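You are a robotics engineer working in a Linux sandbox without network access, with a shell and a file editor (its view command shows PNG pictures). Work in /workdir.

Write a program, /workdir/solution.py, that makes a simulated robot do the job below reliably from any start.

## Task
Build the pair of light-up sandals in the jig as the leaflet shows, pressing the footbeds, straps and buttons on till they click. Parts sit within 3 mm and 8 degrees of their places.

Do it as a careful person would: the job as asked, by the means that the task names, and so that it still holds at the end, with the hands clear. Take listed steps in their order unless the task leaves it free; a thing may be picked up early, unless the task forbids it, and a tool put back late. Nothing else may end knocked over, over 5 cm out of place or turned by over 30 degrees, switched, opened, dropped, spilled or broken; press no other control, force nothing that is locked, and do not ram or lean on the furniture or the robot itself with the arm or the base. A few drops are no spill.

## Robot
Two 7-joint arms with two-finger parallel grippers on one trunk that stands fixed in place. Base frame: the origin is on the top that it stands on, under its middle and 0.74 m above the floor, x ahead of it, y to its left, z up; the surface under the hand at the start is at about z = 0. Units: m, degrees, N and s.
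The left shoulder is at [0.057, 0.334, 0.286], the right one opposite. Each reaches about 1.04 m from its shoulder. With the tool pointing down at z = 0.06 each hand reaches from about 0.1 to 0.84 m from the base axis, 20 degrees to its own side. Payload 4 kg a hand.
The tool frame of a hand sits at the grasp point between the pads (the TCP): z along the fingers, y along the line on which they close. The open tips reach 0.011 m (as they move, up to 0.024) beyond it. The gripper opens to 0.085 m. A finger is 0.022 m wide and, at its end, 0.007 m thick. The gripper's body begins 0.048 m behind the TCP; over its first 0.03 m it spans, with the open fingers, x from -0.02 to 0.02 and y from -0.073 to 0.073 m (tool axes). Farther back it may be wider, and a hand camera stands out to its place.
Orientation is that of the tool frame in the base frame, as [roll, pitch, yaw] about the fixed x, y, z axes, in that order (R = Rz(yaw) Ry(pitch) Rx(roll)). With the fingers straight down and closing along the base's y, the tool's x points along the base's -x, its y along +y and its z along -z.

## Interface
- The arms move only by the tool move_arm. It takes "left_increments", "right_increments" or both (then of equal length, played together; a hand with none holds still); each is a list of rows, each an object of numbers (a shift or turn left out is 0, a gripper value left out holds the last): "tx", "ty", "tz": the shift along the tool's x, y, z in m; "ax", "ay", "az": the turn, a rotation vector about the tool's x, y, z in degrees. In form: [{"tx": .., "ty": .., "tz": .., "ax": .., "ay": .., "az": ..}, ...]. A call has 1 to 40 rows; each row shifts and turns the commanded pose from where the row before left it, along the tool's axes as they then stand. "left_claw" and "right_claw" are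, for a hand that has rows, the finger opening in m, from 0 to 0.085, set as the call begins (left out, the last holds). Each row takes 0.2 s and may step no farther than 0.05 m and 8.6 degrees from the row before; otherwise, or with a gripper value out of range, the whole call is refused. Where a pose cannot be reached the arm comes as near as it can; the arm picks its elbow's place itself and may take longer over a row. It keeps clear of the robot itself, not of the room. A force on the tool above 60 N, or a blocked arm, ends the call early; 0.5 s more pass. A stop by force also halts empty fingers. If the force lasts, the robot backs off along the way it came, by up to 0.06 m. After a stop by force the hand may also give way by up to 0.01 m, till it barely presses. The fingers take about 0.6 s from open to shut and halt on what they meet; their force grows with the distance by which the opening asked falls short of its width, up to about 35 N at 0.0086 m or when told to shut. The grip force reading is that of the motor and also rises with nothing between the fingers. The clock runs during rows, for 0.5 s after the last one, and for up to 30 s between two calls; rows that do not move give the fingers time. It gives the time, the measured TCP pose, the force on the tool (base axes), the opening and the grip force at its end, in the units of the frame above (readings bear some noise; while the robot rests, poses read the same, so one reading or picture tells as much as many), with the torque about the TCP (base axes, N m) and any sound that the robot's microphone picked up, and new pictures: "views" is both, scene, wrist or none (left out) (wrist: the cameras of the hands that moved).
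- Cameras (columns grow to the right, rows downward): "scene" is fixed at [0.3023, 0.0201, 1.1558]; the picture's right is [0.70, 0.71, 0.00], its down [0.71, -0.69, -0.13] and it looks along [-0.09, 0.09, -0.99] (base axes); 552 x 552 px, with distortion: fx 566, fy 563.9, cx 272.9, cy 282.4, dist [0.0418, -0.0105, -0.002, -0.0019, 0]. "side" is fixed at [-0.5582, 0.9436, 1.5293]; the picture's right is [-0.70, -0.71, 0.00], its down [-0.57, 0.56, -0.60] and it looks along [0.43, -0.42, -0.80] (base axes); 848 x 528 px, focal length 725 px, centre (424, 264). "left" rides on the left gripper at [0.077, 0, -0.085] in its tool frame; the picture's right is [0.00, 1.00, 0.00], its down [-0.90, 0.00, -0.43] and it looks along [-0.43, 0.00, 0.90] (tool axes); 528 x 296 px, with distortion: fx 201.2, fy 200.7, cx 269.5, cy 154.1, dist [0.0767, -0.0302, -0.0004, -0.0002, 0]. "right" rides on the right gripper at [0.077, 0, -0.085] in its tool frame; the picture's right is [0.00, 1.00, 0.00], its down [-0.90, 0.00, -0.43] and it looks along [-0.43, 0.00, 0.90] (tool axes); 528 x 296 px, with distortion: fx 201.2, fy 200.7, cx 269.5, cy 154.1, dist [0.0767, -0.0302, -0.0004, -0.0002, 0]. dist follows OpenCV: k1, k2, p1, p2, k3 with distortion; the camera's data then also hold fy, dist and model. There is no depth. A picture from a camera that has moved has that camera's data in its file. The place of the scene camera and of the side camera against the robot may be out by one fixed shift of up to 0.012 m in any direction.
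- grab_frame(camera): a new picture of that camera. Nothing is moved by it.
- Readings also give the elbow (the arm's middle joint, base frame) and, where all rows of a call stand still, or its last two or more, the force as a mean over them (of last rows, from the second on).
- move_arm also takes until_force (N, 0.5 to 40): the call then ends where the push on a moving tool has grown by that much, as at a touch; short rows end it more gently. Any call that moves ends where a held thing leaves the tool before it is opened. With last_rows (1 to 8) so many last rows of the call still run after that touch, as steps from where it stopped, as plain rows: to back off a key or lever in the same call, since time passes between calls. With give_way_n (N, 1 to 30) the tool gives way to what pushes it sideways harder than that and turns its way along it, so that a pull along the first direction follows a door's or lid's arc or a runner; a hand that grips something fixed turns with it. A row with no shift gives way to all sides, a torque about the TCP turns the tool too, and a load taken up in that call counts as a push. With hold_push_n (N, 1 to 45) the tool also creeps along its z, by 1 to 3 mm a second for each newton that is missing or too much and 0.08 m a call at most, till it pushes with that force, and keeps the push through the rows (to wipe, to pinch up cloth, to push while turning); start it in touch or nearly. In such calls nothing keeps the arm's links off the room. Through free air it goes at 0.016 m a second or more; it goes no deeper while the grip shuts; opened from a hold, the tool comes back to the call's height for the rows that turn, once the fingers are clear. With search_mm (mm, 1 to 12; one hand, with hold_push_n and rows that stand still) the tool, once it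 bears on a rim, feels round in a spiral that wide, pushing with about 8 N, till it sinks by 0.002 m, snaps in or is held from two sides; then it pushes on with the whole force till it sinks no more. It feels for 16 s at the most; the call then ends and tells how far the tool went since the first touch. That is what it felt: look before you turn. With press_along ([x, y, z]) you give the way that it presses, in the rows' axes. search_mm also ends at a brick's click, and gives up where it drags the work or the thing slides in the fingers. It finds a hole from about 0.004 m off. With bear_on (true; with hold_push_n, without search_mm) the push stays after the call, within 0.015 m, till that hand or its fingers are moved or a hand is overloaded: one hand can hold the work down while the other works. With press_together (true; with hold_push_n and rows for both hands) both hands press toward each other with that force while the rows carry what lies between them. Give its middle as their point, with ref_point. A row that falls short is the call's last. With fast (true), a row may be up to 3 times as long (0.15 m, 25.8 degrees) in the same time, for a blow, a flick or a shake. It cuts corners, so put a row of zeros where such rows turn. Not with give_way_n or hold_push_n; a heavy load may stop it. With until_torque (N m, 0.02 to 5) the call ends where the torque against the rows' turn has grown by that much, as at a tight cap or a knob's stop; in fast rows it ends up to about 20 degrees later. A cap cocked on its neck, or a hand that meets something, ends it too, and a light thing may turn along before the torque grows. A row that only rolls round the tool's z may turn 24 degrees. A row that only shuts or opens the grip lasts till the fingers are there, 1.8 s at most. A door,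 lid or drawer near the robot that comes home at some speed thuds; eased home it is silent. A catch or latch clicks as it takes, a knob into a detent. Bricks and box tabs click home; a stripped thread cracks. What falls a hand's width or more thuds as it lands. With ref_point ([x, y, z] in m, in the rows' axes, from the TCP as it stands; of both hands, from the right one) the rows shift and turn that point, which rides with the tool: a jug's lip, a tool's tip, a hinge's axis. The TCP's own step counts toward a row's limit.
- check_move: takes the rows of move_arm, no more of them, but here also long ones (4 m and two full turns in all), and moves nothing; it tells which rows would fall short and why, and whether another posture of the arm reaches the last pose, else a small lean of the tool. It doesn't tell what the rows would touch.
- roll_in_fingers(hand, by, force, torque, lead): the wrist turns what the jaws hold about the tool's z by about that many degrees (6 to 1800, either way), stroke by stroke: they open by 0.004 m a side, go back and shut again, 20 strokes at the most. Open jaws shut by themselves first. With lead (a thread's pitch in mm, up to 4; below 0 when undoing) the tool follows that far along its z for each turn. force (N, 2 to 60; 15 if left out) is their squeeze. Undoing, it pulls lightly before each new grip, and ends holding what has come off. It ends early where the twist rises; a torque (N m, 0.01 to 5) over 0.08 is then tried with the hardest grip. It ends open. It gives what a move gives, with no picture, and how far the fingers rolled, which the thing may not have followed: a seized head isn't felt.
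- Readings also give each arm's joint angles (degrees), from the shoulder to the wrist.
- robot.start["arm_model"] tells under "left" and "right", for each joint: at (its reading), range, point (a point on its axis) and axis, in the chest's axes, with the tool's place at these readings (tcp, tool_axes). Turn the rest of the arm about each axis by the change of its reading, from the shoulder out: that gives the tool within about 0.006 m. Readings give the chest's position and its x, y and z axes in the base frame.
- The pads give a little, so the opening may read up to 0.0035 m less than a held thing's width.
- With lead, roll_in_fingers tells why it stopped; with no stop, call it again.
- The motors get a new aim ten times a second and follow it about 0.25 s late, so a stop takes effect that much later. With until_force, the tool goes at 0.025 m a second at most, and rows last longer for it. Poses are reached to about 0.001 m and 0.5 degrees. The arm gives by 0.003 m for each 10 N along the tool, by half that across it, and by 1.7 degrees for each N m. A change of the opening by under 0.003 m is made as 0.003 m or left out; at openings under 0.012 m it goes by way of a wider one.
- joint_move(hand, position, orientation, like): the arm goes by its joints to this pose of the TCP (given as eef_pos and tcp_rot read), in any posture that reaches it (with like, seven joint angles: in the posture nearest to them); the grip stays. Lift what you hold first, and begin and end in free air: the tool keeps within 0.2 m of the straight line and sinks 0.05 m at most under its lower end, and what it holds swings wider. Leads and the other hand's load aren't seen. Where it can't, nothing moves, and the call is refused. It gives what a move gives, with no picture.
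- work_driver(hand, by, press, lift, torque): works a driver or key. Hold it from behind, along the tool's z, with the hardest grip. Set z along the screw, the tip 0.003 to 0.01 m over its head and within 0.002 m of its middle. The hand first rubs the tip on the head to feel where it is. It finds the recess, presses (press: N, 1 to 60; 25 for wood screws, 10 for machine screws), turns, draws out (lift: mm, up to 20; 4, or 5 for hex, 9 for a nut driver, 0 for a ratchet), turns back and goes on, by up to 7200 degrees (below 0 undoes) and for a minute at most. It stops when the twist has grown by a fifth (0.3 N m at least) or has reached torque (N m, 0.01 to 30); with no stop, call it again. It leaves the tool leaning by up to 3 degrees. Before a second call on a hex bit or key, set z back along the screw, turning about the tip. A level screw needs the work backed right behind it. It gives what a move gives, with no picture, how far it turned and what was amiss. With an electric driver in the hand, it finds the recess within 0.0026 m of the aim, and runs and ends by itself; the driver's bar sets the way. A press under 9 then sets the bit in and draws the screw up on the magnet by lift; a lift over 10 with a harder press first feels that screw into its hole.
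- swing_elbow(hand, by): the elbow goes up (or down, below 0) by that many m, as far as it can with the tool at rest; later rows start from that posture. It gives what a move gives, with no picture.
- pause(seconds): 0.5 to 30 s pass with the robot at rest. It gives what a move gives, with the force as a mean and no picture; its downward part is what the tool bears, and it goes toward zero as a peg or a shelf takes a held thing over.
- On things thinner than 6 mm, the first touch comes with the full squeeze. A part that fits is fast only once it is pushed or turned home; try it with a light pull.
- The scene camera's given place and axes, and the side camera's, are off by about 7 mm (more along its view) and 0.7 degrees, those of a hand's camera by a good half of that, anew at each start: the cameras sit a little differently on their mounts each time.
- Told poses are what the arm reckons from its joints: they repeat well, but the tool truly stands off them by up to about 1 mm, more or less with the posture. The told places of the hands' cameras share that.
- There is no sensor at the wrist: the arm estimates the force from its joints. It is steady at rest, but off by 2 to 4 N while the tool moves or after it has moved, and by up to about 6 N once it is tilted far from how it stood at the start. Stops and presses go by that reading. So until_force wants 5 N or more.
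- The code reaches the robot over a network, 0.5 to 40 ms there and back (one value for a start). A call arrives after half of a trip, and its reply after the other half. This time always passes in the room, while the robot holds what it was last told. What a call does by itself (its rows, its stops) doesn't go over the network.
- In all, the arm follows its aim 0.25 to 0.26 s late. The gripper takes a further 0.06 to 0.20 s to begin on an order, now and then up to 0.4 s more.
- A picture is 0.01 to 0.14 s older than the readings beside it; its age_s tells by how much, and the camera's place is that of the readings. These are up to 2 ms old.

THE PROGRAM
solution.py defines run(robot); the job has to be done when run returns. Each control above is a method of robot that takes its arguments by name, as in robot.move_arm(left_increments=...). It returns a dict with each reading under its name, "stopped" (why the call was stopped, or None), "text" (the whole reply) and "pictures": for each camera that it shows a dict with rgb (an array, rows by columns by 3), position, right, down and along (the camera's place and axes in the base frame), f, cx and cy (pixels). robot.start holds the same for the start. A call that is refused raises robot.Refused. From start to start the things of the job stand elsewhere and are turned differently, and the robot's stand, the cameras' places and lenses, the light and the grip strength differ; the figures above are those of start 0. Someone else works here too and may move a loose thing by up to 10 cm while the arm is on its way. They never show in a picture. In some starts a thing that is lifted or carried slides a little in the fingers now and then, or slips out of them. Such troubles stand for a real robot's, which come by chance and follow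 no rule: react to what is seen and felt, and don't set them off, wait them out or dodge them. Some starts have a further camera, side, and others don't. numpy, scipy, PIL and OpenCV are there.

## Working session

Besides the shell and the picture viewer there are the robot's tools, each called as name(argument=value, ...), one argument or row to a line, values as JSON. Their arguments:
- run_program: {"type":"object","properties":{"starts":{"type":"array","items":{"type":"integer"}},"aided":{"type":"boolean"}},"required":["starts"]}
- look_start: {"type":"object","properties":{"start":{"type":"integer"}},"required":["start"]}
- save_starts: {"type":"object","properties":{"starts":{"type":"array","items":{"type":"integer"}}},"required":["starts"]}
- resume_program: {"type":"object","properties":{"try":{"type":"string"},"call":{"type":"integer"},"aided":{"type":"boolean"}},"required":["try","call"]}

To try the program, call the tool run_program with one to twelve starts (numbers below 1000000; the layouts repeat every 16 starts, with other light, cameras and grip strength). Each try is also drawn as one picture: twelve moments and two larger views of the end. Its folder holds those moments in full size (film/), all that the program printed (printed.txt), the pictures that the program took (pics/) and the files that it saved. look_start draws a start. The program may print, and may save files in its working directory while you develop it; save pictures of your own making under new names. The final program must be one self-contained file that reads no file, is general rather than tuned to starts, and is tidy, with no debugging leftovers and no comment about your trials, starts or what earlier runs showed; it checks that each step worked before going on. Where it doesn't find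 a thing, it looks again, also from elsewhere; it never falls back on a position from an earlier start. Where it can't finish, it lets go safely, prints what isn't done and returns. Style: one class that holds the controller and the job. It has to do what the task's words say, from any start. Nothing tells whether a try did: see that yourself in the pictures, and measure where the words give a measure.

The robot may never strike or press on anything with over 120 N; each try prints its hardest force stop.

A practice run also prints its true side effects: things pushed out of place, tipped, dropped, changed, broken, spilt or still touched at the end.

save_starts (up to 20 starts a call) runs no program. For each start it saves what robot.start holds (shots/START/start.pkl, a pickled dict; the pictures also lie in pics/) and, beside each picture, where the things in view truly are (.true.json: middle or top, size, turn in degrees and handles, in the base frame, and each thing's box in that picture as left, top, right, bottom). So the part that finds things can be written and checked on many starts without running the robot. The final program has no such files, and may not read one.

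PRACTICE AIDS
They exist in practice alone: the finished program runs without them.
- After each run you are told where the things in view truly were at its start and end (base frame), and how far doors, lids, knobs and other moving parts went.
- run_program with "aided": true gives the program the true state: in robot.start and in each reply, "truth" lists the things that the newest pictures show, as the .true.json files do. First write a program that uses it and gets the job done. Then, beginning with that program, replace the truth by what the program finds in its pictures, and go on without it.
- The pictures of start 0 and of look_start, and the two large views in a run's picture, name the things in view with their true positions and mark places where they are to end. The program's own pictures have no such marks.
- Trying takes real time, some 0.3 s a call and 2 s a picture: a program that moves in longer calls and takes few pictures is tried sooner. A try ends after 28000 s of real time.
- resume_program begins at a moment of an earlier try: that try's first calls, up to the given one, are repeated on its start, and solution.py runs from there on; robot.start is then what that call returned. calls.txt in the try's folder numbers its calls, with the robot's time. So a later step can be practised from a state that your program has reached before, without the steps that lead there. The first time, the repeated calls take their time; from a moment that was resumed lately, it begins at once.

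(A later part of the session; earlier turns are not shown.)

```bash
cd /workdir; wc -l src/*.py; cat src/6_pick.py
```

```text
   440 src/1_head.py
    30 src/2_class.py
   284 src/3_motion.py
   203 src/4_vision.py
   473 src/5_find.py
   466 src/6_pick.py
   207 src/7_place.py
     4 src/9_end.py
  2107 total
    # ------------------------------------------------------------ planning a grip

    def dots(self, parts):
        """Points on the jig and on these parts."""
        things = [(self.jig_model, self.jig), *self.bodies(parts)]
        return np.vstack([carry(pose, model["dots"]) for model, pose in things])

    def obstacles(self, parts, around):
        """Points on the jig and on these parts within the gripper's span of a place."""
        dots = self.dots(parts)
        return dots[length((dots - around)[:, :2]) < np.minimum(0.11 + 2 * dots[:, 2], 0.2)]

    @staticmethod
    def finger_room(tool, width, dots):
        """Least distance of these points from the gripper as it straddles something of this width."""
        half, tip = width / 2 + MARGIN, tip_reach(width)
        x, y, z = carry(inv(tool), dots).T
        boxes = [(0, 0.011, half + 0.008, tip), (0, 0.009, half + 0.019, tip - 0.014),
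                 (0, 0.02, half + 0.032, tip - 0.036), (0, 0.04, 0.073, -0.048),
                 (0.078, 0.023, 0.025, -0.072), (-0.04, 0.028, 0.03, -0.097)]
        return math.sqrt(min(((abs(x - ahead) - deep).clip(0) ** 2 + (abs(y) - wide).clip(0) ** 2
                              + (z - end).clip(0) ** 2).min(initial=0.01) for ahead, deep, wide, end in boxes))

    def fitting_holds(self, kind, poses, dots):
        """The holds in which a part that stands upright in one of these poses can be taken and then fitted.

        A hold has a cost, the tool's pose, the part's width, the span to be straddled, and the turn that the closing
        fingers give the part."""
        point, width, angle = kind["grip"]
        for pose, yaw in itertools.product(poses, (0, 180)):
            options = []
            for offset in (0, 0.004, -0.004):
                tool = pose @ frame(point, down(yaw + angle)) @ frame([offset, 0, -tip_reach(width)])
                room = self.finger_room(tool, width, dots)
                if room > 0.001:
                    options.append((150 * abs(offset) + 2 * math.exp(-room / 0.004), tool))
            if options:
                cost, tool = min(options, key=lambda option: option[0])
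                yield dict(cost=cost, tool=tool, width=width, span=width, turn=frame(), final=True)

    def fetching_holds(self, kind, pose, dots, twists):
        """The holds in which a part can be taken however it lies, to be set down more nearly upright.

        Fingers that are twisted about the vertical turn a low part as they close. A tall part would topple, so they
        are tilted sideways instead."""
        own, yaws = carry(pose, kind["model"]["dots"]), range(0, 360, min(kind["period"], 180))
        for (point, width, angle), yaw, twisted, lean in itertools.product(
                kind["handles"], yaws, twists, (0, 14, -14, 26, -26, 38, 47, *LEANS)):
            skew, roll = (0, twisted) if np.ptp(own[:, 2]) > 0.03 else (twisted, 0)
            handle, span = carry(pose, point), width + 0.0005 * abs(twisted)
            tip = tip_reach(width) - width / 2 * math.sin(math.radians(abs(roll)))
            swing = frame(handle, yaw=skew) @ frame(-handle)
            axis = (swing @ pose)[:3, :3] @ turn(Z, yaw + angle) @ Y
            slope, options = math.degrees(math.asin(np.clip(axis[2], -1, 1))) + roll, []
            if abs(slope) > 35 or span + 2 * MARGIN > OPEN or roll and not 0.008 < width < 0.03:
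                continue
            rot = down(math.degrees(math.atan2(-axis[0], axis[1]))) @ turn(X, -slope) @ turn(Y, lean)
            for offset, depth in itertools.product((0, 0.004, -0.004, 0.008, -0.008), (0.007, 0.002, -0.001)):
                tool = frame(handle, rot) @ frame([offset, 0, depth - tip])
                tool = raised(tool, max(own[:, 2].min() + 0.002 - tip_height(tool, width), 0))
                x, _, z = carry(inv(tool), handle)
                inset = 0.0047 - math.hypot(max(abs(x) - 0.0058, 0), max(z - tip + 0.0047, 0))
                if inset > -0.001:
                    options.append((landing(kind, inv(tool) @ swing @ pose, width)[0] + 100 * abs(x)
                                    + 2 * math.exp(-inset / 0.002), tool))
            for cost, tool in sorted(options, key=lambda option: option[0]):
                _, y, z = carry(inv(tool), own).T
                high = z < tip - 0.014 if width > 0.008 else own[:, 2] > tip_height(tool, width)
                near = np.vstack([dots, own[(abs(y) > span / 2 + 0.002) & high | (z < -0.045)]])
                room = self.finger_room(tool, span, near)
                if room > 0.001 and min(self.finger_room(raised(tool, 0.02), span, dots),
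                                        self.finger_room(backed(tool, 0.06), span, near)) > 0.001:
                    cost += abs(lean) / 36 + (abs(slope) + abs(skew)) / 20 + 2 * math.exp(-room / 0.004)
                    yield dict(cost=cost, tool=tool, width=width, span=span, turn=swing, final=False)
                    break

    def rough_holds(self, kind, pose, dots):
        """The holds in which a small part can be pinched anyhow, to be taken out of a tight spot."""
        own, width = carry(pose, kind["corners"]), np.ptp(kind["corners"], axis=0).min()
        for yaw, lean in itertools.product(range(0, 360, 15) if is_small(kind) else [], (0, 20, -20)):
            rot = down(yaw, lean)
            across = (own - middle(kind, pose)) @ rot[:, 1]
            centre, span = middle(kind, pose) + rot[:, 1] * (across.max() + across.min()) / 2, np.ptp(across)
            for depth, offset in itertools.product((0.002, -0.001, -0.004), (0, 5, -5, 9, -9, 12, -12)):
                tool = frame(centre, rot) @ frame([offset / 1000, 0, depth - tip_reach(width)])
                tool = raised(tool, max(own[:, 2].min() + 0.002 - tip_height(tool, width), 0))
                x, _, z = carry(inv(tool) @ pose, kind["model"]["dots"]).T
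                covered = ((abs(x) < 0.009) & (z < tip_reach(width) - 0.0015)).mean()
                if covered > 0.1 and all(self.finger_room(raised(tool, by), span, dots) > 0.0012 for by in (0, 0.02)):
                    yield dict(cost=abs(lean) / 20 + 100 * span - 2 * math.log(covered), tool=tool, width=width,
                               span=span, turn=frame(), final=False)
                    break

    def seat(self, side, kind):
        """Where a part belongs."""
        return self.jig @ frame(np.array([NEST_X[side], 0, NEST_FLOOR]) / 1000 + kind["seat"])

    def ways_in(self, side, kind, grip):
        """Paths of the tool down to the part's seat, for a part that lies so in the hand, and how crowded they are.

        Fingers well behind their proper place would catch on the outsole's rim, which narrows toward the heel."""
        seat, support = self.seat(side, kind), self.sandals[side].get(kind.get("stud"))
        dots = self.obstacles([part for part in self.built() if part is not support], seat[:3, 3])
        tools, (point, width, _) = [twin @ inv(grip) for twin in twins(kind, seat)], kind["grip"]
        rooms = np.array([self.finger_room(raised(tool, 0 if kind["force"] else kind["inside"]), width, dots)
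                          for tool in tools])
        behind = [(inv(seat) @ tool)[1, 3] < point[1] - 0.0065 for tool in tools]
        return ([[raised(tool, LIFT - seat[2, 3]), tool] for tool in tools],
                np.where(behind, np.inf, 2 * np.exp(-rooms / 0.004)))

    def onward_costs(self, side, kind, grips):
        """For each hand and each of these grips, the cost of taking the part to its seat."""
        paths, crowding = map(np.concatenate, zip(*(self.ways_in(side, kind, grip) for grip in grips)))
        return np.array([(self.rank(hand, paths, kind["grip"][1])[0] + crowding).reshape(len(grips), -1).min(1)
                         for hand in SIDES])

    def has_failed(self, tool):
        """Whether the fingers have just missed the part from about this pose."""
        return any(length(twist(inv(tool) @ old) * np.repeat([20, 1], 3)) < 0.3 for old in self.shunned)

    def sandal_under(self, part):
        """If this is a button that lies loose on a sandal, the side of that sandal; otherwise None."""
        across, _, height = middle(part["kind"], inv(self.jig) @ part["pose"])
        if "stud" in part["kind"] and height > (NEST_FLOOR + SOLE_TOP) / 1000:
            return "left" if across < 0 else "right"
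        return None

    def is_covered(self, part):
        """Whether this is a button that lies under a fitted strap, so that it can't be lifted."""
        own, dots = carry(part["pose"], part["kind"]["model"]["dots"]), self.dots(self.built())
        above = dots[dots[:, 2] > own[:, 2].max() + 0.003]
        return self.sandal_under(part) and cKDTree(own[:, :2]).query(above[:, :2])[0].min(initial=1) < 0.001

    def approach(self, side, part):
        """Bring a hand above the part, if possible in a hold in which it can fit it; gives the hand and the hold.

        The hold also tells how the part lies between the open fingers, and between the closed ones."""
        kind, pose = part["kind"], part["pose"]
        dots = self.obstacles([other for other in self.loose + self.built() if other is not part], pose[:3, 3])
        choices = (self.fitting_holds(kind, twins(kind, pose) if side and on_bench(pose) else [], dots),
                   *(self.fetching_holds(kind, pose, dots, twists) for twists in ([0], [16, -16, 30, -30])),
                   self.rough_holds(kind, pose, dots))
        for holds in [] if self.is_covered(part) or len(self.shunned) > 6 else choices:
            holds = [dict(hold, lie=inv(hold["tool"]) @ pose, grip=inv(hold["tool"]) @ hold["turn"] @ pose)
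                     for hold in holds if not self.has_failed(hold["tool"])]
            if holds:
                costs, tools, spans, grips = ([hold[key] for hold in holds] for key in ("cost", "tool", "span", "grip"))
                costs = self.random.uniform(costs, np.add(costs, self.daring))
                costs = costs + (self.onward_costs(side, kind, grips) if holds[0]["final"] else 0)
                reached = self.reach(SIDES, [[backed(tool, LIFT), tool, backed(tool, 0.04)] for tool in tools], costs,
                                     openings=np.array(spans) + 2 * MARGIN)
                if reached:
                    return reached[0], holds[reached[1]]
        self.make_way(side, part, dots)
        raise RuntimeError("no hand can get at it")

    def make_way(self, side, part, dots):
        """For a part that can't be gripped: have a neighbour moved, or else look anew and, later on, shift the part."""
        self.shunned, self.hindrance = [], side and self.neighbour(part)
        if self.hindrance:
            return
        stuck = bool(side and self.daring)
        self.forget(part)
        self.lose(part["pose"][:3, 3], fallen=stuck or bool(side) and not on_bench(part["pose"]))
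        if stuck and self.sandal_under(part):
            self.tip_out(self.sandal_under(part))
        elif stuck:
            self.drag(part, dots)

    def drag(self, part, dots):
        """Put shut finger tips on a part that can't be gripped, and draw it a little way toward open ground."""
        own, paths, costs = carry(part["pose"], part["kind"]["model"]["dots"]), [], []
        tall = cKDTree(dots[dots[:, 2] > own[:, 2].min() + 0.003, :2])
        for spot in self.random.choice(own[own[:, 2] > own[:, 2].max() - 0.003], 600):
            yaw, bearing, lean, x, y = self.random.uniform((0, 0, -25, -0.005, -0.005), (360, 360, 40, 0.005, 0.005))
            tool, way = frame(spot, down(yaw, lean)) @ frame([x, y, -tip_reach(0)]), frame(turn(Z, bearing) @ X * 0.02)
            if all(self.finger_room(pose, 0, dots) > 0.001 for pose in (tool, backed(tool, 0.04), way @ tool)):
                room = min(tall.query(carry(way, own)[:, :2])[0].min(), self.room_gap(carry(way, own)).min(), 0.02)
                paths.append([backed(tool, LIFT), tool, way @ tool])
                costs.append(abs(lean) / 30 - room / 0.003)
        reached = paths and self.reach(SIDES, paths, np.array(costs), openings=np.zeros(len(paths)))
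        if reached:
            hand, (_, tool, end), self.straddle = reached[0], paths[reached[1]], 0
            self.move(hand, claw=0, rest=3)
            if self.lower(hand, backed(tool, 0.006)) and not self.sink(hand, raised(tool, -0.01)):
                self.move(hand, end @ inv(tool) @ raised(self.aim[hand], self.lag(hand) - 0.0015), step=0.003,
                          until_force=10)
            self.rise(hand)

    def lower(self, hand, tool):
        """Go in to this pose from above it; tells whether nothing was in the way."""
        return not (self.move(hand, backed(tool, 0.045), until_force=7)
                    or self.move(hand, tool, step=0.004, until_force=7))

    def tip_out(self, side):
        """Raise a sandal's heel by its strap till what lies loose on the footbed slides off, and put it back.

        The sandal counts as not built until it is seen in its nest again."""
        sandal = self.sandals[side]
        sole, strap, front = (sandal[name] for name in (side + " outsole", "heel strap", "toe strap"))
        (point, width, _), toe = strap["kind"]["grip"], sole["pose"] @ frame(SOLE[:, 1].max() / 1000 * Y)
        tilts = [raised(toe @ frame(rot=turn(X, -angle)) @ inv(toe), 0.007) for angle in range(0, 66, 5)]
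        tools = [strap["pose"] @ frame(point, down(90 * sign, -lean * sign)) @ frame(-tip_reach(width) * Z)
                 for lean in range(0, 40, 3) for sign in (1, -1)]
        while not (reached := self.reach(SIDES, [[backed(tool, LIFT), tool, tilts[6] @ tool, tilts[-1] @ tool]
                                                 for tool in tools])):
            tilts.pop()
            if len(tilts) < 11:
                return
        hand, tool, self.straddle = reached[0], tools[reached[1]], width + 2 * MARGIN
        self.move(hand, claw=self.straddle, rest=2)
        if not (self.lower(hand, tool) and self.squeeze(hand, width)):
            return
        self.sandals[side], poses = {}, [tilt @ tool for tilt in tilts]
        self.play(hand, poses + poses[-1:] * 6)
        if self.squeeze(hand, width):
            risen = np.argmin([length((pose - self.aim[hand])[:3, 3]) for pose in poses])
            self.play(hand, poses[risen::-1], until_force=10)
            self.enter(hand, sole["kind"], tool)
        self.let_go(hand)
        self.lose(toe[:3, 3], fallen=True)
        view = self.vantage(SIDES, middle(front["kind"], front["pose"]), 0.16, 0)
        if view and self.is_seen(view, front, list(sandal.values()), 0.33):
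            self.sandals[side] = sandal

    def is_seen(self, view, part, around, least):
        """Whether the picture shows the part in its place among these others, with at least this share of its edges."""
        pose, quality = self.fit(view, part["kind"]["model"], part["pose"], (1.5, 1.5, 0.1, 0.03, 0.03, 3),
                                 others=self.bodies(other for other in around + self.built() if other is not part))
        return quality > least and length((pose - part["pose"])[:3, 3]) < 0.003

    def neighbour(self, part):
        """One of the loose parts that stand closest and highest around this one, or None."""
        options = [(0.0, None)]
        for other in self.loose:
            dots = carry(other["pose"], other["kind"]["model"]["dots"]) - middle(part["kind"], part["pose"])
            if other is not part:
                crowding = (0.045 + 2 * dots[:, 2] - length(dots[:, :2])).max()
                options.append((crowding * self.random.uniform(0.3, 1), other))
        return best_of(options)[1]

    # ------------------------------------------------------------ picking up and putting down

    def look_again(self, hand, part):
        """The part as a new picture shows it, or None."""
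        view, kind = self.look(hand), part["kind"]
        self.forget(part)
        self.take_stock(view)
        for other in self.loose:
            if other["kind"] is kind and length((other["pose"] - part["pose"])[:3, 3]) < 0.02:
                return other
        pose, quality = self.fit(view, kind["model"], part["pose"], (3, 3, 0, 0, 0, 5 * (kind["period"] > 30)))
        if quality < 0.6 or any(self.overlap(other, part) for other in self.loose):
            return None
        self.loose.append(dict(part, pose=pose))
        return self.loose[-1]

    def hover(self, side, part):
        """Hold open fingers above the part, seen anew if it can be; gives the part, the hand and the hold."""
        for _ in range(4):
            hand, hold = self.approach(side, part)
            self.straddle = hold["span"] + 2 * MARGIN
            self.move(hand, claw=self.straddle, rest=2)
            seen = self.look_again(hand, part) if on_bench(part["pose"]) else part
            if seen is None and any(self.overlap(other, part) for other in self.loose):
                break
            part = seen or part
            part["pose"] = min(twins(part["kind"], part["pose"]),
                               key=lambda pose: length(twist(inv(self.aim[hand] @ hold["lie"]) @ pose)[3:]))
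            tool = part["pose"] @ inv(hold["lie"])
            miss = twist(inv(self.aim[hand]) @ backed(tool, LIFT))
            dots = self.obstacles([other for other in self.loose + self.built() if other is not part], tool[:3, 3])
            room = self.finger_room(tool, hold["span"], dots)
            if length(miss[:3]) < 0.008 and length(miss[3:]) < 0.27 and room > 0.0005:
                return part, hand, hold
        self.lose(part["pose"][:3, 3])
        raise RuntimeError("it isn't where it was")

    def look_closely(self, hand, part):
        """The part with its pose as it is seen from just above; raises if it isn't there."""
        kind, pose, sure = part["kind"], part["pose"], any(part is other for other in self.loose)
        view = self.look(hand)
        pose, quality = self.fit(view, kind["model"], pose, (2, 2, 0, 0, 0, 6 * (kind["period"] > 30)),
                                 (5, 3, 2) if sure else (8, 5, 3, 2))
        if "stud" in kind and self.hole_darkness([view], rolled(kind, pose)) > 0.25:
            self.forget(part)
            self.lose(pose[:3, 3], fallen=True)
            raise RuntimeError("it lies upside down")
        if quality < (0.4 if sure else 0.55):
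            self.rise(hand)
            pose, part = part["pose"], sure and self.look_again(hand, part)
            if not part or length((part["pose"] - pose)[:3, 3]) > 0.002:
                puzzling = len(self.shunned) > 2
                self.forget(puzzling and part)
                self.lose(pose[:3, 3], fallen=puzzling)
                raise RuntimeError("it isn't where it was")
        part["pose"] = pose
        return part

    def pick(self, side, part):
        """Take the part up; tells whether the grip is one in which it can be fitted."""
        self.last_place = part["pose"][:3, 3]
        part, hand, hold = self.hover(side, part)
        kind, tool = part["kind"], part["pose"] @ inv(hold["lie"])
        self.shunned.append(tool)
        above = carry(part["pose"], kind["model"]["dots"])[:, 2].max() - tip_height(tool, hold["span"]) + 0.016
        touched = self.move(hand, backed(tool, above), rest=1, until_force=7)
        if not touched and on_bench(part["pose"]):
            part = self.look_closely(hand, part)
            tool = part["pose"] @ inv(hold["lie"])
            self.move(hand, backed(tool, above))
        self.forget(part)
        way = [backed(tool, height) for height in np.linspace(above, 0, min(math.ceil(above / 0.004), 30) + 1)[1:]]
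        touched = touched or self.play(hand, way, until_force=7)
        if touched or not self.grasp(hand, kind, hold, tool):
            self.doubted = part["pose"][2, :3] * bool(touched or not (self.is_empty(hand) and hold["final"]))
            self.lose(part["pose"][:3, 3], fallen=True)
            raise RuntimeError("the fingers didn't get hold of it")
        self.move(hand, raised(self.aim[hand], 0.01), step=0.004)
        self.rise(hand)
        self.shunned = []
        if hold["final"]:
            self.see_load(self.look(hand), 0.0025)
        return hold["final"]

    def squeeze(self, hand, width):
        """Close the fingers on something of this width; tells whether there is anything between them.

        As a soft part gives way the robot may take it for lost and halt the fingers; they are then told anew."""
        claw = width - SQUEEZE
        for _ in range(6):
            before = self.opening(hand)
            if self.move(hand, claw=claw, rest=3):
                claw = min(claw, self.opening(hand) - LEAST_STROKE)
            elif abs(self.opening(hand) - before) < 0.0004:
                break
        return not self.is_empty(hand)

    def grasp(self, hand, kind, hold, tool):
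        """Close the fingers, which are meant to be at this tool pose; tells whether they hold the part."""
        if not self.squeeze(hand, hold["width"]):
            return False
        miss = self.opening(hand) - hold["width"]
        proper = -0.003 < miss < 0.0012 if is_small(kind) else miss < 0.005
        if not proper and (hold["final"] or not is_small(kind)):
            return False
        grip = nudge(twist(inv(self.tool(hand)) @ tool) * [1, 0, 1, 0, 1, 0]) @ hold["grip"]
        self.held = dict(hand=hand, kind=kind, grip=grip, width=hold["width"], gap=self.opening(hand),
                         trusted=not is_small(kind) or proper and on_bench(tool @ hold["lie"]))
        self.feel_load()
        return True

    def is_empty(self, hand):
        return self.reading[hand + "_finger_force"] < 1.5 or self.opening(hand) < 0.0012

    def feel_load(self):
        """Follow the held part as it squashes or springs back between the fingers; raises if it is gone."""
        held, hand = self.held, self.held["hand"]
        force, gap = self.reading[hand + "_finger_force"], self.opening(hand)
        if self.is_empty(hand):
            self.held = None
            self.move(hand, claw=gap - SQUEEZE, rest=3)
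            if not self.is_empty(hand):
                self.held = dict(held, trusted=False)
                raise RuntimeError("it has slid in the fingers")
            self.lose(self.tool(hand)[:3, 3], fallen=True)
            raise RuntimeError("it slipped out of the fingers")
        grip = raised(held["grip"], tip_reach(gap) - tip_reach(held["gap"]))
        share = min((gap + force / PAD_STIFFNESS) / held["width"], 1)
        held.update(grip=grip, gap=gap, model=squashed(held["kind"]["model"], grip, share))

    def see_load(self, view, limit):
        """Update how the part lies in the hand from this picture; raises if it has shifted by more than the limit."""
        held, tool = self.held, view["tool"]
        before, tips = tool @ held["grip"], tool @ frame(tip_reach(held["gap"]) * Z)
        spread = ((0.7, 0.5, 0.1, 0.2, 0.4, 1) if held["kind"]["period"] == 360 else
                  (0.7, 0.03, 0.05, 0.03, 0.2, 0.03 if is_small(held["kind"]) else 0.4))
        pose, quality = self.fit(view, held["model"], before, spread, (4, 3, 2), tips)
        if quality > 0.3:
            held["grip"], view["hiders"][1] = inv(tool) @ pose, (held["model"], pose)
            if length((pose @ inv(before) @ tips - tips)[:3, 3]) > limit:
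                raise RuntimeError("it has slid in the fingers")

    def let_go(self, hand):
        self.held = None
        self.move(hand, claw=max(self.straddle, self.opening(hand)), rest=2)
        self.rise(hand)

    def rise(self, hand):
        """Go up, slowly at first, to the height for travelling; empty fingers first draw back along themselves."""
        centres, radii = self.balls(hand, self.joints(hand)[None], self.opening(hand))
        missing, way = LIFT - (centres[0, :, 2] - radii).min(), raised if self.held else backed
        if missing > 0.006:
            heights = np.r_[0.004, 0.009, 0.015, np.arange(0.03, missing, 0.02), missing, missing].clip(0, missing)
            self.play(hand, [way(self.aim[hand], height) for height in heights])

    def get_clear(self):
        """Free the working hand from whatever it was doing; it keeps what it holds properly."""
        if self.active and self.held:
            self.rise(self.active)
        elif self.active:
            self.let_go(self.active)

    def free_poses(self, kind, rest):
        """Poses on the bench in which a part that rests so would lie clear of everything, with their costs."""
        tree = cKDTree(self.dots(self.loose + self.built())[:, :2])
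        dots = carry(rest, kind["model"]["dots"][::len(kind["model"]["dots"]) // 60 + 1])
        for cell, unseen in zip(self.cells, self.unseen):
            place = carry(self.jig, cell) * [1, 1, 0]
            if abs(cell[1]) < 0.25 and abs(cell[0]) < 0.55 and abs(cell[:2]).max() > 0.12:
                spans = [length((place - arm["shoulder"])[:2]) for arm in self.arms.values()]
                for yaw in range(0, 360, 45):
                    points = carry(frame(place, yaw=yaw), dots)
                    room = min(tree.query(points[:, :2])[0].min(), self.room_gap(points).min())
                    if room > 0.015:
                        awkward = sum(max(0.3 - span, span - 0.62, 0) for span in spans)
                        yield 10 * awkward + unseen + 2 * math.exp(-room / 0.02), frame(place, yaw=yaw) @ rest

    def set_aside(self, side):
        """Put the held part down on a free spot, as nearly upright as the hand can lean.

        If it is upright and meant for a side, the spot is one from which a hand can take it to its seat."""
        hand, kind, grip, width = (self.held[key] for key in ("hand", "kind", "grip", "width"))
        for attempt in range(8):
            _, rest, fall = landing(kind, grip, width, 1 - attempt // 2 * 0.2)
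            upright = rest[2, 2] > 0.985
            spots = sorted(self.free_poses(kind, rest),
                           key=lambda spot: spot[0] + self.random.uniform(0, 0.5 + attempt))
            paths, costs, regrips = [], [], []
            for cost, pose in spots[:120]:
                tool, dots = raised(pose @ inv(grip), fall), self.obstacles(self.loose + self.built(), pose[:3, 3])
                flat = frame(pose[:3, 3] * [1, 1, 0], yaw=heading(pose))
                holds = list(self.fitting_holds(kind, [flat], dots))
                if len(holds) == 2 and self.finger_room(tool, width, dots) > 0.006:
                    paths.append([raised(tool, LIFT), tool, backed(tool, 0.04)])
                    costs.append(cost + holds[0]["cost"])
                    regrips += [[raised(hold["tool"], LIFT), hold["tool"]] for hold in holds]
                    next_grips = [inv(hold["tool"]) @ flat for hold in holds]
            if paths and side and upright:
                again = np.array([self.rank(other, regrips, OPEN)[0].reshape(-1, 2) for other in SIDES])
                costs = costs + (again + self.onward_costs(side, kind, next_grips)[:, None]).min((0, 2)).clip(0, 20)
            reached = paths and self.reach([hand], paths, np.array(costs))
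            if reached and self.put_down(paths[reached[1]][1], upright):
                return
        raise RuntimeError("there is no free spot for it")

    def put_down(self, tool, upright):
        """Lower the held part to the bench and let go of it, unless a new picture shows something in the way."""
        hand, kind, width, pose = self.held["hand"], self.held["kind"], self.held["width"], tool @ self.held["grip"]
        self.take_stock(self.look(hand))
        dots = self.obstacles(self.loose, tool[:3, 3])
        gap = cKDTree(carry(pose, kind["model"]["dots"])[:, :2]).query(dots[:, :2])[0].min(initial=1)
        if gap < 0.008 or self.finger_room(tool, width, dots) < 0.003:
            return False
        self.move(hand, raised(tool, 0.025))
        self.move(hand, raised(tool, -0.006), step=0.003, until_force=5)
        self.last_place = pose[:3, 3] * [1, 1, 0]
        if upright and self.held["trusted"] and abs(self.tool(hand) - tool)[2, 3] < 0.004:
            self.loose.append(dict(kind=kind, pose=frame(self.last_place, yaw=heading(pose)), worth=1.0))
        else:
            self.lose(self.last_place, fallen=True)
        self.held = None
        self.move(hand, claw=max(width, self.opening(hand) + LEAST_STROKE), rest=3)
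        self.let_go(hand)
        return True
```

```bash
cd /workdir; cat src/5_find.py
```

```text
    # ------------------------------------------------------------ finding the jig

    def spot_jig(self, view):
        """The jig's rough pose in this picture and its score: a dark plate with two light nests."""
        cell = 0.004
        xs, ys = np.arange(-0.1, 0.65, cell), np.arange(-0.6, 0.6, cell)
        grid = np.stack([*np.meshgrid(xs, ys), np.full((len(ys), len(xs)), JIG_TOP / 1000)], -1)
        rgb = cv2.remap(view["rgb"], self.project(view, grid).astype(np.float32), None, cv2.INTER_LINEAR)
        grey = rgb.max(2)
        seen = grey > 0
        if seen.mean() < 0.05:
            return 0.0, None
        dark = np.clip(3.6 - 5 * grey / np.median(grey[seen]), -1, 1) * seen
        best = 0.0, None
        for yaw in range(-102, -77, 3):
            def area(outline):
                corners = level(outline, 0) @ turn(Z, yaw).T / (1000 * cell) + 50
                return cv2.fillPoly(np.zeros((101, 101), np.float32), [np.int32(np.round(corners[:, :2]))], 1)

            plate, around = area(oblong(*np.multiply(JIG_HALF, 2))), area(oblong(*np.multiply(JIG_HALF, 2.3)))
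            nests = sum(area(sole_outline(side) + [x, 0]) for side, x in NEST_X.items())
            pattern = sum(weight * mask / mask.sum() for weight, mask in
                          ((0.5, plate - nests), (-0.3, nests), (-0.2, around - plate)))
            score = cv2.filter2D(dark, -1, pattern, borderType=cv2.BORDER_CONSTANT)
            row, column = np.unravel_index(score.argmax(), score.shape)
            if score.max() > best[0]:
                best = float(score.max()), frame([xs[column], ys[row], 0], yaw=yaw)
        return best

    def vantage(self, hands, target, distance, bearing, slant=0):
        """A picture of the target from a wrist camera that has a free sight of it, best at this bearing and lean."""
        paths, costs = [], []
        for hand in hands:
            if self.opening(hand) < 0.06 and self.clearance(hand, self.joints(hand)[None], OPEN, 0.05)[0] > 0.005:
                self.move(hand, claw=OPEN, rest=2)
        for yaw, lean, back in itertools.product(range(-180, 180, 30), (0, 15, -25), (0, 0.04)):
            tool = frame(rot=down(yaw, lean))
            sight = tool[:3, :3] @ turn(Y, -15) @ Z
            if (self.room_gap(target - np.outer(np.arange(0.03, distance + back, 0.02), sight)) > 0).all():
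                tool[:3, 3] = target - (distance + back) * sight - (tool @ CAMERA)[:3, 3]
                paths.append([tool])
                costs.append(abs(lean - slant) / 40 + abs(wrap(yaw - bearing)) / 30 + 40 * back)
        reached = paths and self.reach(hands, paths, np.array(costs), TRAVEL_FLOOR - 0.02)
        return self.look(reached[0]) if reached else None

    def find_jig(self, views):
        for attempt in range(5):
            score, pose = best_of([self.spot_jig(view) for view in views])
            self.jig = frame([0.22, 0, 0], yaw=-90) if pose is None else pose
            self.leaflet = self.jig @ frame(0.11 * Y)
            if score > 0.4:
                return
            view = self.vantage(["left"], np.array([0.15, 0.15 * (-1) ** attempt, 0]), 0.5, 45 * attempt)
            views = [self.look("scene")] + [view] * (view is not None)
        raise RuntimeError("the jig isn't to be seen")

    def learn_mount(self, hand, views):
        """How well these views of the jig and the fingers can be matched, how the camera then sits, and the jig."""
        def scene(delta):
            cameras = [view["tool"] @ mount @ nudge(delta[:6]) for view in views]
            return [(view, camera, *thing) for view, camera in zip(views, cameras) for thing in
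                    ((*view["hiders"][0], []), (self.jig_model, jig @ nudge(delta[6:]), view["hiders"]))]

        jigs = np.array([self.fit(view, self.jig_model, self.spot_jig(view)[1], (10, 10, 10, 0.7, 0.7, 4),
                                  (8, 8, 5, 3, 2))[0] for view in views])
        jig = frame(jigs[:, :3, 3].mean(0) * [1, 1, 0], yaw=np.median([heading(jig) for jig in jigs]))
        slopes = np.vstack([np.c_[-view["camera"][:3, :3], X, Y] for view in views])
        shifts = np.linalg.lstsq(slopes, (jigs - jig)[:, :3, 3].ravel(), rcond=0.01)[0]
        mount, jig = self.mount[hand] @ frame(shifts[:3]), frame([*shifts[3:], 0]) @ jig
        sigma = np.array([0.003] * 3 + [0.012] * 3 + [0.01, 0.01, 0.002, 1e-6, 1e-6, 0.1])
        delta, quality = max((self.adjust(scene, sigma, radii) for radii in ((5, 4, 3, 2), (9, 7, 5, 3, 2))),
                             key=lambda result: result[1])
        return quality, mount @ nudge(delta[:6]), jig @ nudge(delta[6:])

    def spot_leaflet(self, views):
        """The score and pose of the leaflet's stand by its print in these views; the origin is under its front edge."""
        sheet, shades, results = leaflet_print(), [], []
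        for view in views:
            free = ~self.silhouette(view, view["hiders"], 15) if view["hiders"] else np.ones(view["rgb"].shape[:2])
            shades.append(np.float32(np.dstack([np.log(cv2.blur(view["rgb"].mean(2), (3, 3)) + 10) * free, free])))
        plane = 0.005 * np.stack([*np.meshgrid(np.arange(-58, 68), np.arange(60)), np.zeros((60, 126))], -1)
        for ahead, yaw in itertools.product(np.arange(0.11, 0.3, 0.004), range(-14, 15, 2)):
            pose, ink, count = self.jig @ frame([0, ahead, 0], yaw=yaw), 0, 0.1
            points = carry(pose @ frame(rot=turn(X, LEAFLET_TILT)), plane)
            for view, shade in zip(views, shades):
                flat = cv2.remap(shade, np.float32(self.project(view, points)), None, cv2.INTER_LINEAR)
                around = cv2.blur(flat, (19, 17))
                ink += (around[..., 0] / (around[..., 1] + 1e-4) * flat[..., 1] - flat[..., 0]).clip(-0.4, 0.4)
                count += flat[..., 1]
            scores = cv2.matchTemplate(ink / np.sqrt(count), sheet, cv2.TM_CCOEFF_NORMED)[0]
            results.append((scores.max(), pose @ frame((0.005 * scores.argmax() - 0.08) * X)))
        return best_of(results)

    def find_leaflet(self, views):
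        """Place the leaflet by these views, or else by new ones; gives the views that it took."""
        for bearing in (0, 90, -90, 0):
            score, pose = self.spot_leaflet(views)
            if score > 0.33:
                self.leaflet = pose
                return views
            view = self.vantage(SIDES, carry(self.jig, np.array([0.02, 0.15, 0.29])), 0.2, bearing)
            views = views + [view] * (view is not None)
        raise RuntimeError("the leaflet isn't to be seen")

    def calibrate(self, hand):
        """Learn how the hand's camera sits from pictures of the jig, and give those pictures."""
        views = []
        for bearings, least in (((0, 100, -100), 0.78), ((50, -50, 180), 0.6)):
            views += [view for bearing in bearings if (view := self.vantage([hand], self.jig[:3, 3], 0.25, bearing))
                      and self.spot_jig(view)[0] > 0.3]
            quality, mount, jig = self.learn_mount(hand, views) if len(views) > 1 else (0, None, None)
            if quality > least:
                self.mount[hand], self.jig = mount, jig
                return [dict(view, camera=view["tool"] @ mount) for view in views]
        raise RuntimeError(f"the {hand} hand's camera doesn't make out the jig")

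    # ------------------------------------------------------------ finding the parts

    @staticmethod
    def coloured(view, family):
        """Where the picture has the colours of this family, and the tint of each spot."""
        low, high, least, _ = FAMILIES[family]
        hue, saturation, value = np.moveaxis(cv2.cvtColor(view["rgb"], cv2.COLOR_RGB2HSV), 2, 0)
        saturation = saturation * value / (value + 15)
        tint = np.dstack([np.cos(np.radians(hue)), np.sin(np.radians(hue)), 0 * hue])
        tint *= np.clip((saturation - 0.1) / 0.4, 0, 1)[..., None]
        return ((hue - low) % 360 < (high - low) % 360) & (saturation > least), tint

    @staticmethod
    def darkness(view, covered):
        """From 0 to 1: how much darker than the ground around it each grey spot is."""
        grey = view["rgb"].max(2)
        plain = (np.ptp(view["rgb"], axis=2) < 0.15 * grey + 8) & ~covered
        bench = np.float32(plain & (grey > 0.6 * np.median(np.append(grey[~covered], 0))))
        around = cv2.blur(grey * bench, (61, 61)) / (cv2.blur(bench, (61, 61)) + 1e-3)
        return np.clip(0.5 + 4 * (0.62 - grey / (around + 1)), 0, 1) * plain

    def patches(self, view, mask, covered):
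        """The mask's patches that lie whole on the bench; those close together count as one."""
        _, ids, _, middles = cv2.connectedComponentsWithStats(cv2.dilate(np.uint8(mask), np.ones((5, 5))))
        ids, edge = ids * mask, np.pad(covered[1:-1, 1:-1], 1, constant_values=True)
        eye, groups, areas = view["camera"][:3, 3], [], np.bincount(ids.ravel())
        for i in sorted(range(1, len(areas)), key=lambda i: -areas[i]):
            place = self.on_level(view, middles[i], 0.01)
            across, ahead, _ = carry(inv(self.jig), place)
            if areas[i] > 3 and abs(across) < 0.65 and -0.38 < ahead < 0.47 and length(place - eye) < 0.55:
                near = [members for first, members in groups if length(first - place) < 0.016]
                near[0].append(i) if near else groups.append((place, [i]))
        for place, members in groups:
            patch = np.isin(ids, members)
            if not (patch & edge).any() and self.room_gap(np.linspace(place, eye, 20)).min() > -0.015:
                yield patch

    @staticmethod
    def cut_out(view, tint, patch, weight=1.0):
        """A window around the patch, with the tints in it and how much each of its spots counts."""
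        left, top, width, height = cv2.boundingRect(np.uint8(patch))
        pad = max(width, height) // 3 + 4
        window = (left - pad, top - pad, width + 2 * pad, height + 2 * pad)
        grown_patch = cv2.dilate(np.uint8(patch), np.ones((3, 3)))
        image = np.dstack([tint * grown_patch[..., None], np.ones(patch.shape) * weight])
        image = cv2.blur(cv2.warpAffine(np.float32(image), np.c_[np.eye(2), -np.array(window[:2])], window[2:]), (2, 2))
        return dict(view=view, window=window, seen=image[..., :3], weight=image[..., 3:])

    def lay_over(self, cut, model, pose, centred=False):
        """How well the model's colours cover those in the cut-out; if centred, it is first shifted onto them."""
        view, window, seen = cut["view"], cut["window"], cut["seen"]
        labels = self.draw(view, [(model, pose)], window, int(np.clip(200 // max(window[2:]), 1, 4)))
        drawn = cv2.blur(cv2.resize(TINTS[labels], window[2:], interpolation=cv2.INTER_AREA), (3, 3))
        if length(drawn * cut["weight"]).sum() < 1:
            return 0.0, pose
        if centred:
            ours, theirs = (middle_of(length(image)) + window[:2] for image in (drawn * cut["weight"], seen))
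            drawn = cv2.warpAffine(drawn, np.c_[np.eye(2), theirs - ours], window[2:])
            z = carry(pose, model["dots"].mean(0))[2]
            pose = frame(np.subtract(*self.on_level(view, np.array([theirs, ours]), z))) @ pose
        drawn *= cut["weight"]
        return 1 - 1.5 * length(drawn - seen).sum() / (length(drawn) + length(seen)).sum(), pose

    def recognise(self, view, kinds, tint, patch):
        """(score, kind, pose) for each of these kinds that may be what makes the patch."""
        cut, extent = self.cut_out(view, tint, patch), cv2.boundingRect(np.uint8(patch))[2:]
        for kind in kinds:
            model, turns, guesses, tried = kind["model"], kind["period"] > 30, [], np.zeros(0)
            place = self.on_level(view, middle_of(np.float32(patch)), model["dots"][:, 2].mean()) * [1, 1, 0]
            for yaw in range(0, kind["period"], 12) if turns else [0]:
                pose = frame(place, yaw=yaw) @ frame(-model["dots"].mean(0) * [1, 1, 0])
                size = np.ptp(self.project(view, carry(pose, model["dots"][::3])), axis=0)
                if (abs(size - extent) < 0.3 * size.max() + 3).all():
                    guesses.append(self.lay_over(cut, model, pose, centred=True))
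            for overlap, pose in sorted(guesses, key=lambda guess: -guess[0]):
                if overlap > 0.15 and len(tried) < 3 and (abs(wrap(heading(pose) - tried, kind["period"])) > 20).all():
                    tried = np.append(tried, heading(pose))
                    pose, quality = self.fit(view, model, pose, (5, 5, 0, 0, 0, 15 * turns), (4, 3, 2))
                    yield (2 * self.lay_over(cut, model, pose)[0] + quality) / 3, kind, pose

    def recognise_outsole(self, view, kinds, patch):
        """(score, kind, pose) for each outsole whose round pocket may be this patch."""
        place = self.on_level(view, middle_of(np.float32(patch)), 0.01) * [1, 1, 0]
        scale = view["focal"][0] / length(place - view["camera"][:3, 3])
        if not 0.012 < math.sqrt(patch.sum()) / scale < 0.045:
            return
        spots = np.array([(x, y, BED_FLOOR) for y in (-20, -11, -2, -50, -62) for x in (-18, 0, 18)]) / 1000
        guesses = []
        for yaw in range(0, 360, 4):
            pose = frame(place, yaw=yaw) @ frame([0, -0.0415, 0])
            at = np.float32(self.project(view, carry(pose, spots))).reshape(-1, 3, 2)
            grey = cv2.remap(view["rgb"], at, None, cv2.INTER_LINEAR).min(2)
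            guesses.append(((grey[:, ::2].min(1) - grey[:, 1]).mean() / (grey.mean() + 20), pose))
        contrast, pose = best_of(guesses)
        for kind in kinds if contrast > 0.3 else []:
            fitted, quality = self.fit(view, kind["model"], pose, (5, 5, 0, 0, 0, 8), (6, 4, 3, 2))
            yield quality, kind, fitted

    def silhouette(self, view, things, grow):
        return cv2.dilate(np.uint8(self.draw(view, things) > 0), np.ones((grow, grow))) > 0

    def open_bench(self, view):
        """Where the picture looks onto the bench, rather than the leaflet, a box, a column or the room."""
        spots = np.stack(np.meshgrid(*(np.arange(1.5, size, 4) for size in view["rgb"].shape[1::-1])), -1)
        places = self.on_level(view, spots, 0.008)
        across, ahead, _ = np.moveaxis(carry(inv(self.jig), places), -1, 0)
        clear = (across > -0.6) & (-0.35 < ahead) & (ahead < 0.46)
        clear[clear] = self.room_gap(np.linspace(places[clear], view["camera"][:3, 3], 24)).min(0) > -0.002
        return cv2.resize(np.float32(clear), view["rgb"].shape[1::-1]) > 0.5

    def detect(self, view):
        """The loose parts that this picture shows."""
        covered, parts = self.silhouette(view, view["hiders"], 7), []
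        known = covered | self.silhouette(view, [(self.jig_model["plate"], self.jig), *self.bodies(self.built())], 3)
        for family, (*_, enough) in FAMILIES.items():
            kinds = [kind for kind in self.kinds.values() if kind["family"] == family]
            mask, tint = self.coloured(view, family)
< truncated lines 234-237 >
...["hiders"], 3))
                mask, tint = dark > 0.5, dark[..., None] * Z
            for patch in self.patches(view, mask, covered):
                results = list(self.recognise_outsole(view, kinds, patch) if family == "brown"
                               else self.recognise(view, kinds, tint, patch))
                if results and best_of(results)[0] > enough:
                    score, kind, pose = best_of(results)
                    worth = score - length((pose - view["camera"])[:3, 3]) - 0.5 * (family == "dark")
                    parts.append(dict(kind=kind, pose=pose, worth=worth))
        return parts

    # ------------------------------------------------------------ keeping stock

    @staticmethod
    def bodies(parts):
        return [(part["kind"]["model"], part["pose"]) for part in parts]

    def built(self):
        return [part for sandal in self.sandals.values() for part in sandal.values()]

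    @staticmethod
    def overlap(a, b):
        """Whether the middle of one part lies on the other."""
        dots = [np.float32(carry(part["pose"], part["kind"]["model"]["dots"][::4])[:, :2]) for part in (a, b)]
        return length((a["pose"] - b["pose"])[:2, 3]) < 0.12 and any(
            cv2.pointPolygonTest(cv2.convexHull(p), q.mean(0).tolist(), True) > -0.008 for p, q in (dots, dots[::-1]))

    def take_stock(self, view):
        """Merge the parts in this picture into the list of loose ones, mark that piece of bench as seen, and give them.

        While a part is known to have fallen, nothing new is taken at first sight: it may lie any way up."""
        parts = self.detect(view)
        for part in parts:
            olds = [old for old in self.loose if self.overlap(old, part)]
            known = any(old["kind"] is part["kind"] for old in olds)
            if all(part["worth"] > old["worth"] - 0.1 for old in olds) and (known or not self.fallen):
                self.loose = [old for old in self.loose if not self.overlap(old, part)] + [part]
        cells, eye = carry(self.jig, self.cells), view["camera"][:3, 3]
        free = ~self.silhouette(view, view["hiders"] + self.bodies(self.built()), 25)
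        odd = np.max([self.likeness(view["rgb"], paint) for paint in PAINTS if paint != "brown"], axis=0) > 0.7
        odd &= free & self.open_bench(view) & ~self.silhouette(view, view["hiders"] + self.bodies(self.loose), 7)
        odd = self.sample(view, cv2.dilate(cv2.erode(np.uint8(odd), np.ones((3, 3))), np.ones((21, 21))), cells)
        free = self.sample(view, np.pad(free[15:-15, 15:-15], 15), cells)
        near = np.clip((0.5 - length(cells - eye)) / 0.2, 0, 1)
        near *= self.room_gap(np.linspace(cells + 0.01 * Z, eye, 12)).min(0) > 0
        self.unseen = np.maximum(self.unseen * (1 - 0.9 * free * near), 3 * odd * near * self.interest)
        return parts

    def forget(self, part):
        self.loose = [other for other in self.loose if other is not part]

    def lose(self, place, fallen=False):
        """The part being worked on is somewhere around this place."""
        self.last_place = place * [1, 1, 0]
        self.fallen |= fallen
        around = np.exp(-(length(carry(self.jig, self.cells) - self.last_place) / 0.15) ** 2)
        self.unseen, self.interest = self.unseen + 2 * around, np.maximum(self.interest, around)

    def search(self):
        """Look at the piece of bench that is least known, the nearer to the last place the better; gives the view."""
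        cells = carry(self.jig, self.cells)
        self.unseen *= self.room_gap(cells) > 0
        near = np.exp(-(length(cells[:, None] - cells) / 0.09) ** 2)
        best = (near @ self.unseen * (self.unseen > 0) * np.exp(-length(cells - self.last_place) / 0.5)).argmax()
        self.unseen *= 1 - 0.5 * near[best]
        self.interest *= 1 - 0.7 * near[best]
        view = self.vantage(SIDES, cells[best], 0.29, self.random.uniform(-180, 180))
        if view is not None:
            self.take_stock(view)
        return view

    def stock(self, kind):
        """The likeliest loose parts of this kind, as many as are still needed, and whether that is all of them."""
        count = sum(name == kind["name"] for _, name in self.todo())
        parts = sorted((part for part in self.loose if part["kind"] is kind), key=lambda part: -part["worth"])
        return parts[:count], len(parts) >= count

    def survey(self):
        """Look over the bench till all the parts have been seen."""
        self.last_place = self.jig[:3, 3]
        for _ in range(24):
            if self.unseen.max() < 1.5 and all(self.stock(kind)[1] for kind in self.kinds.values()):
                break
            view = self.search()
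            self.last_place = self.last_place if view is None else view["camera"][:3, 3] * [1, 1, 0]

    def find(self, kind):
        """The loose part of this kind that is nearest to the last place; None if there is none."""
        studied = []
        for attempt in range(30):
            if self.stock(kind)[1] and not self.fallen:
                break
            view = self.search()
            if view is not None and (self.fallen or attempt > 2 and not self.stock(kind)[1]):
                clues = [clue for clue in self.clues(view, kind)
                         if sum(length(clue - old) < 0.03 for old in studied) < 2]
                if clues:
                    studied.append(clues[0])
                    self.study(kind, clues[0])
        self.fallen = False
        return min(self.stock(kind)[0], key=lambda part: length(part["pose"][:3, 3] - self.last_place), default=None)

    # ------------------------------------------------------------ finding a part that lies any way up

    def traces(self, view, kind):
        """The tints in the picture that a stray part of this kind would explain, and how much each spot counts."""
        parts = self.loose + self.built()
        alike = [(part["kind"]["colours"], part["pose"]) for part in parts if part["kind"]["family"] == kind["family"]]
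        clear = self.open_bench(view) & ~self.silhouette(view, view["hiders"] + alike, 7)
        behind = self.silhouette(view, view["hiders"] + self.bodies(parts), 3)
        mask, tint = self.coloured(view, kind["family"])
        if kind["family"] == "dark":
            plate = np.uint8(self.silhouette(view, [(self.jig_model["plate"], self.jig)], 1) & ~behind)
            grounds = [clear & (cv2.erode(ground, np.ones((5, 5))) > 0) for ground in (plate, 1 - plate)]
            dark, clear = sum(self.darkness(view, ~ground) for ground in grounds), grounds[0] | grounds[1]
            mask = cv2.morphologyEx(np.uint8(dark > 0.5), cv2.MORPH_OPEN, np.ones((4, 4))) > 0
            tint = dark[..., None] * Z
        mask &= clear
        return tint * mask[..., None], np.where(behind & ~mask, 0.4, 1) * clear

    def clues(self, view, kind):
        """Places at which this picture shows traces of a stray part of this kind, the likeliest first."""
        strength, eye, found = length(self.traces(view, kind)[0]), view["camera"][:3, 3], []
        if kind["paints"]:
            strength *= np.max([self.likeness(view["rgb"], paint) for paint in kind["paints"]], axis=0)
        count, ids = cv2.connectedComponents(cv2.dilate(np.uint8(strength > 0.3), np.ones((7, 7))))
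        for i in range(1, count):
            place = self.on_level(view, middle_of(np.float32(strength * (ids == i))), 0.012)
            area = strength[ids == i].sum() * (length(place - eye) / view["focal"][0]) ** 2
            if area > 3e-5 and length(place - eye) < 0.45:
                found.append((min(area, 3e-4) * math.exp(-length(place - self.last_place) / 0.15), place))
        return [place for _, place in sorted(found, key=lambda clue: -clue[0])]

    def guess_poses(self, kind, cuts, centre):
        """Poses at which the part's colours cover those in the cut-outs: the best for each of several ways up."""
        def overlap(pose, centred=False):
            return np.mean([self.lay_over(cut, kind["colours"], pose @ origin, centred)[0] for cut in cuts])

        def sighted(pose):
            places = [self.lay_over(cut, kind["colours"], pose @ origin, True)[1] @ inv(origin)[:, 3] for cut in cuts]
            sights = [unit((place - cut["view"]["camera"][:, 3])[:3]) for place, cut in zip(places, cuts)]
            across = [1.001 * np.eye(3) - np.outer(sight, sight) for sight in sights]
            crossing = np.linalg.solve(sum(across), sum(a @ place[:3] for a, place in zip(across, places)))
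            return frame(crossing, pose[:3, :3])

        origin, guesses = frame(-kind["colours"]["dots"].mean(0)), []
        for up in itertools.product((0, 1, -1), repeat=3):
            if any(up) and math.degrees(math.atan2(up[1], up[0])) % 360 < kind["period"]:
                rot = Rotation.align_vectors([Z], [up])[0].as_matrix()
                poses = [frame(centre, turn(Z, yaw) @ rot) for yaw in range(0, 360, 20)]
                guesses.append(best_of([(overlap(pose, True) + 0.03 * (up == (0, 0, 1)), pose) for pose in poses]))
        for _, pose in sorted(guesses, key=lambda guess: -guess[0])[:6]:
            score, pose = best_of([(overlap(start), start) for start in (pose, sighted(pose))])
            for size in (2, 2, 1, 1, 1, 0.5, 0.5):
                for step in np.diag(np.repeat([0.002, 0.1], 3)) * size:
                    for moved in (pose @ nudge(step), pose @ nudge(-step)):
                        score, pose = best_of([(score, pose), (overlap(moved), moved)])
            yield pose @ origin

    def cut_around(self, kind, views, place):
        """The middle of the traces that these pictures show near this place, and cut-outs of those traces."""
        size, traces, cuts = length(kind["model"]["dots"] - kind["middle"]).max(), [], []
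        grid, votes = place * [1, 1, 0] + 0.003 * np.mgrid[-16:17, -16:17, 1:24].reshape(3, -1).T, 0
        for view in views:
            tint, weight = self.traces(view, kind)
            scale = view["focal"][0] / length(place - view["camera"][:3, 3])
            votes += np.sqrt(self.sample(view, cv2.GaussianBlur(length(tint), None, scale * size / 2), grid))
            traces.append((tint, weight, scale))
        centre = grid[votes.argmax()]
        for view, (tint, weight, scale) in zip(views, traces):
            around = np.stack(np.meshgrid(*map(np.arange, weight.shape[::-1])), -1) - self.project(view, centre)
            patch = (length(tint) > 0) & (length(around) < scale * (1.5 * size + 0.005))
            if length(tint)[patch].sum() > 20:
                cuts.append(self.cut_out(view, tint, patch, weight))
        return centre, cuts

    def hole_darkness(self, views, pose):
        """How much darker than its rim the middle of a button's underside looks, if it lies in this pose."""
        points = carry(pose, level(np.vstack([circle(0.001, 8), circle(0.0054, 8)]), 0))
        shades = [np.median(self.sample(view, view["rgb"].max(2), points).reshape(2, -1), axis=1) for view in views
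                  if unit(pose[:3, 3] - view["camera"][:3, 3]) @ pose[:3, 2] > 0.3]
        return max((1 - hole / (rim + 1) for hole, rim in shades), default=0.35)

    def fit_freely(self, kind, cuts, guess, others, tilt):
        """The score and the pose at which the part meets all these cut-outs; it may tilt by about so many radians."""
        def scene(delta):
            pose = pivot @ nudge(delta) @ inv(pivot) @ guess
            return [(view, view["camera"], kind["model"], pose, others + view["hiders"]) for view in views]

        pivot, views = frame(middle(kind, guess)), [cut["view"] for cut in cuts]
        delta, quality = self.adjust(scene, np.array([0.003, 0.003, 0.003, tilt, tilt, 0.1]), (6, 4, 3, 2))
        pose = scene(delta)[0][3]
        return (2 * np.mean([self.lay_over(cut, kind["colours"], pose)[0] for cut in cuts]) + quality) / 3, pose

    def locate(self, kind, views, place, guesses):
        """The score and the pose of a stray part of this kind, from pictures of it from several sides."""
        def doubt(pose):
            return max(twin[2, :3] @ self.doubted for twin in twins(kind, pose)) > 0.9

        def buried(pose):
            return sum((depth_in(part["kind"], carry(inv(part["pose"]) @ pose, kind["corners"])) > 0.001).mean()
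                       for part in near if part["kind"]["family"] == "teal")

        (centre, cuts), results = self.cut_around(kind, views, place), [(0.0, None)]
        near = [part for part in self.loose + self.built() if length(part["pose"][:3, 3] - centre) < 0.15]
        for guess in [*guesses, *self.guess_poses(kind, cuts, centre)] if len(cuts) > 1 else []:
            free = self.fit_freely(kind, cuts, guess, self.bodies(near), 0.1)
            lying = self.fit_freely(kind, cuts, toppled(kind, free[1]), self.bodies(near), 1e-6)
            for (score, pose), bonus in ((free, 0), (lying, 0.04)):
                if "stud" in kind:
                    pose = max(pose, rolled(kind, pose), key=lambda p: self.hole_darkness(views, p) - 0.2 * doubt(p))
                if "reversible" in kind and pose[2, 2] < 0:
                    pose = rolled(kind, pose)
                results.append((score + bonus + 0.01 * pose[2, 2] - 0.06 * doubt(pose) - buried(pose), pose))
        return best_of(results)

    def study(self, kind, place):
        """Look at this place from three sides and from above, and take a part of this kind into stock however it lies.

        A black bar looks alike from all its sides; it is taken to lie flat unless the fingers have felt otherwise."""
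        bearing, distance = self.random.uniform(0, 120), 0.18 + 0.4 * np.ptp(kind["model"]["dots"])
        views = [view for way, slant in ((0, -25), (60, 15), (120, -25), (240, -25))
                 if (view := self.vantage(SIDES, place, distance, bearing + way, slant))]
        guesses = [part["pose"] for view in views for part in self.take_stock(view) if part["kind"] is kind]
        score, pose = self.locate(kind, views, place, guesses) if len(views) > 1 else (0.0, None)
        if score > 0.36:
            if kind["family"] == "dark" and abs(pose[2, 1]) < 0.7:
                to_flat = math.degrees(math.atan2(pose[2, 0], pose[2, 2]))
                pose = rolled(kind, pose, to_flat + 90 * (self.doubted[2] > 0.9))
            pose = raised(pose, -carry(pose, kind["model"]["dots"])[:, 2].min(initial=0))
            centre = middle(kind, pose)
            if pose[2, 2] > 0.98 and centre[2] < kind["middle"][2] + 0.004:
                pose = frame(centre * [1, 1, 0], yaw=heading(pose)) @ frame(-kind["middle"] * [1, 1, 0])
            part = dict(kind=kind, pose=pose, worth=1.0 if on_bench(pose) else 2.0)
            self.loose = [part, *(old for old in self.loose if not self.overlap(old, part)
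                                  or old["kind"] is not kind and on_bench(old["pose"]))]
            self.last_place, self.fallen, self.doubted = centre * [1, 1, 0], False, 0 * Z
```

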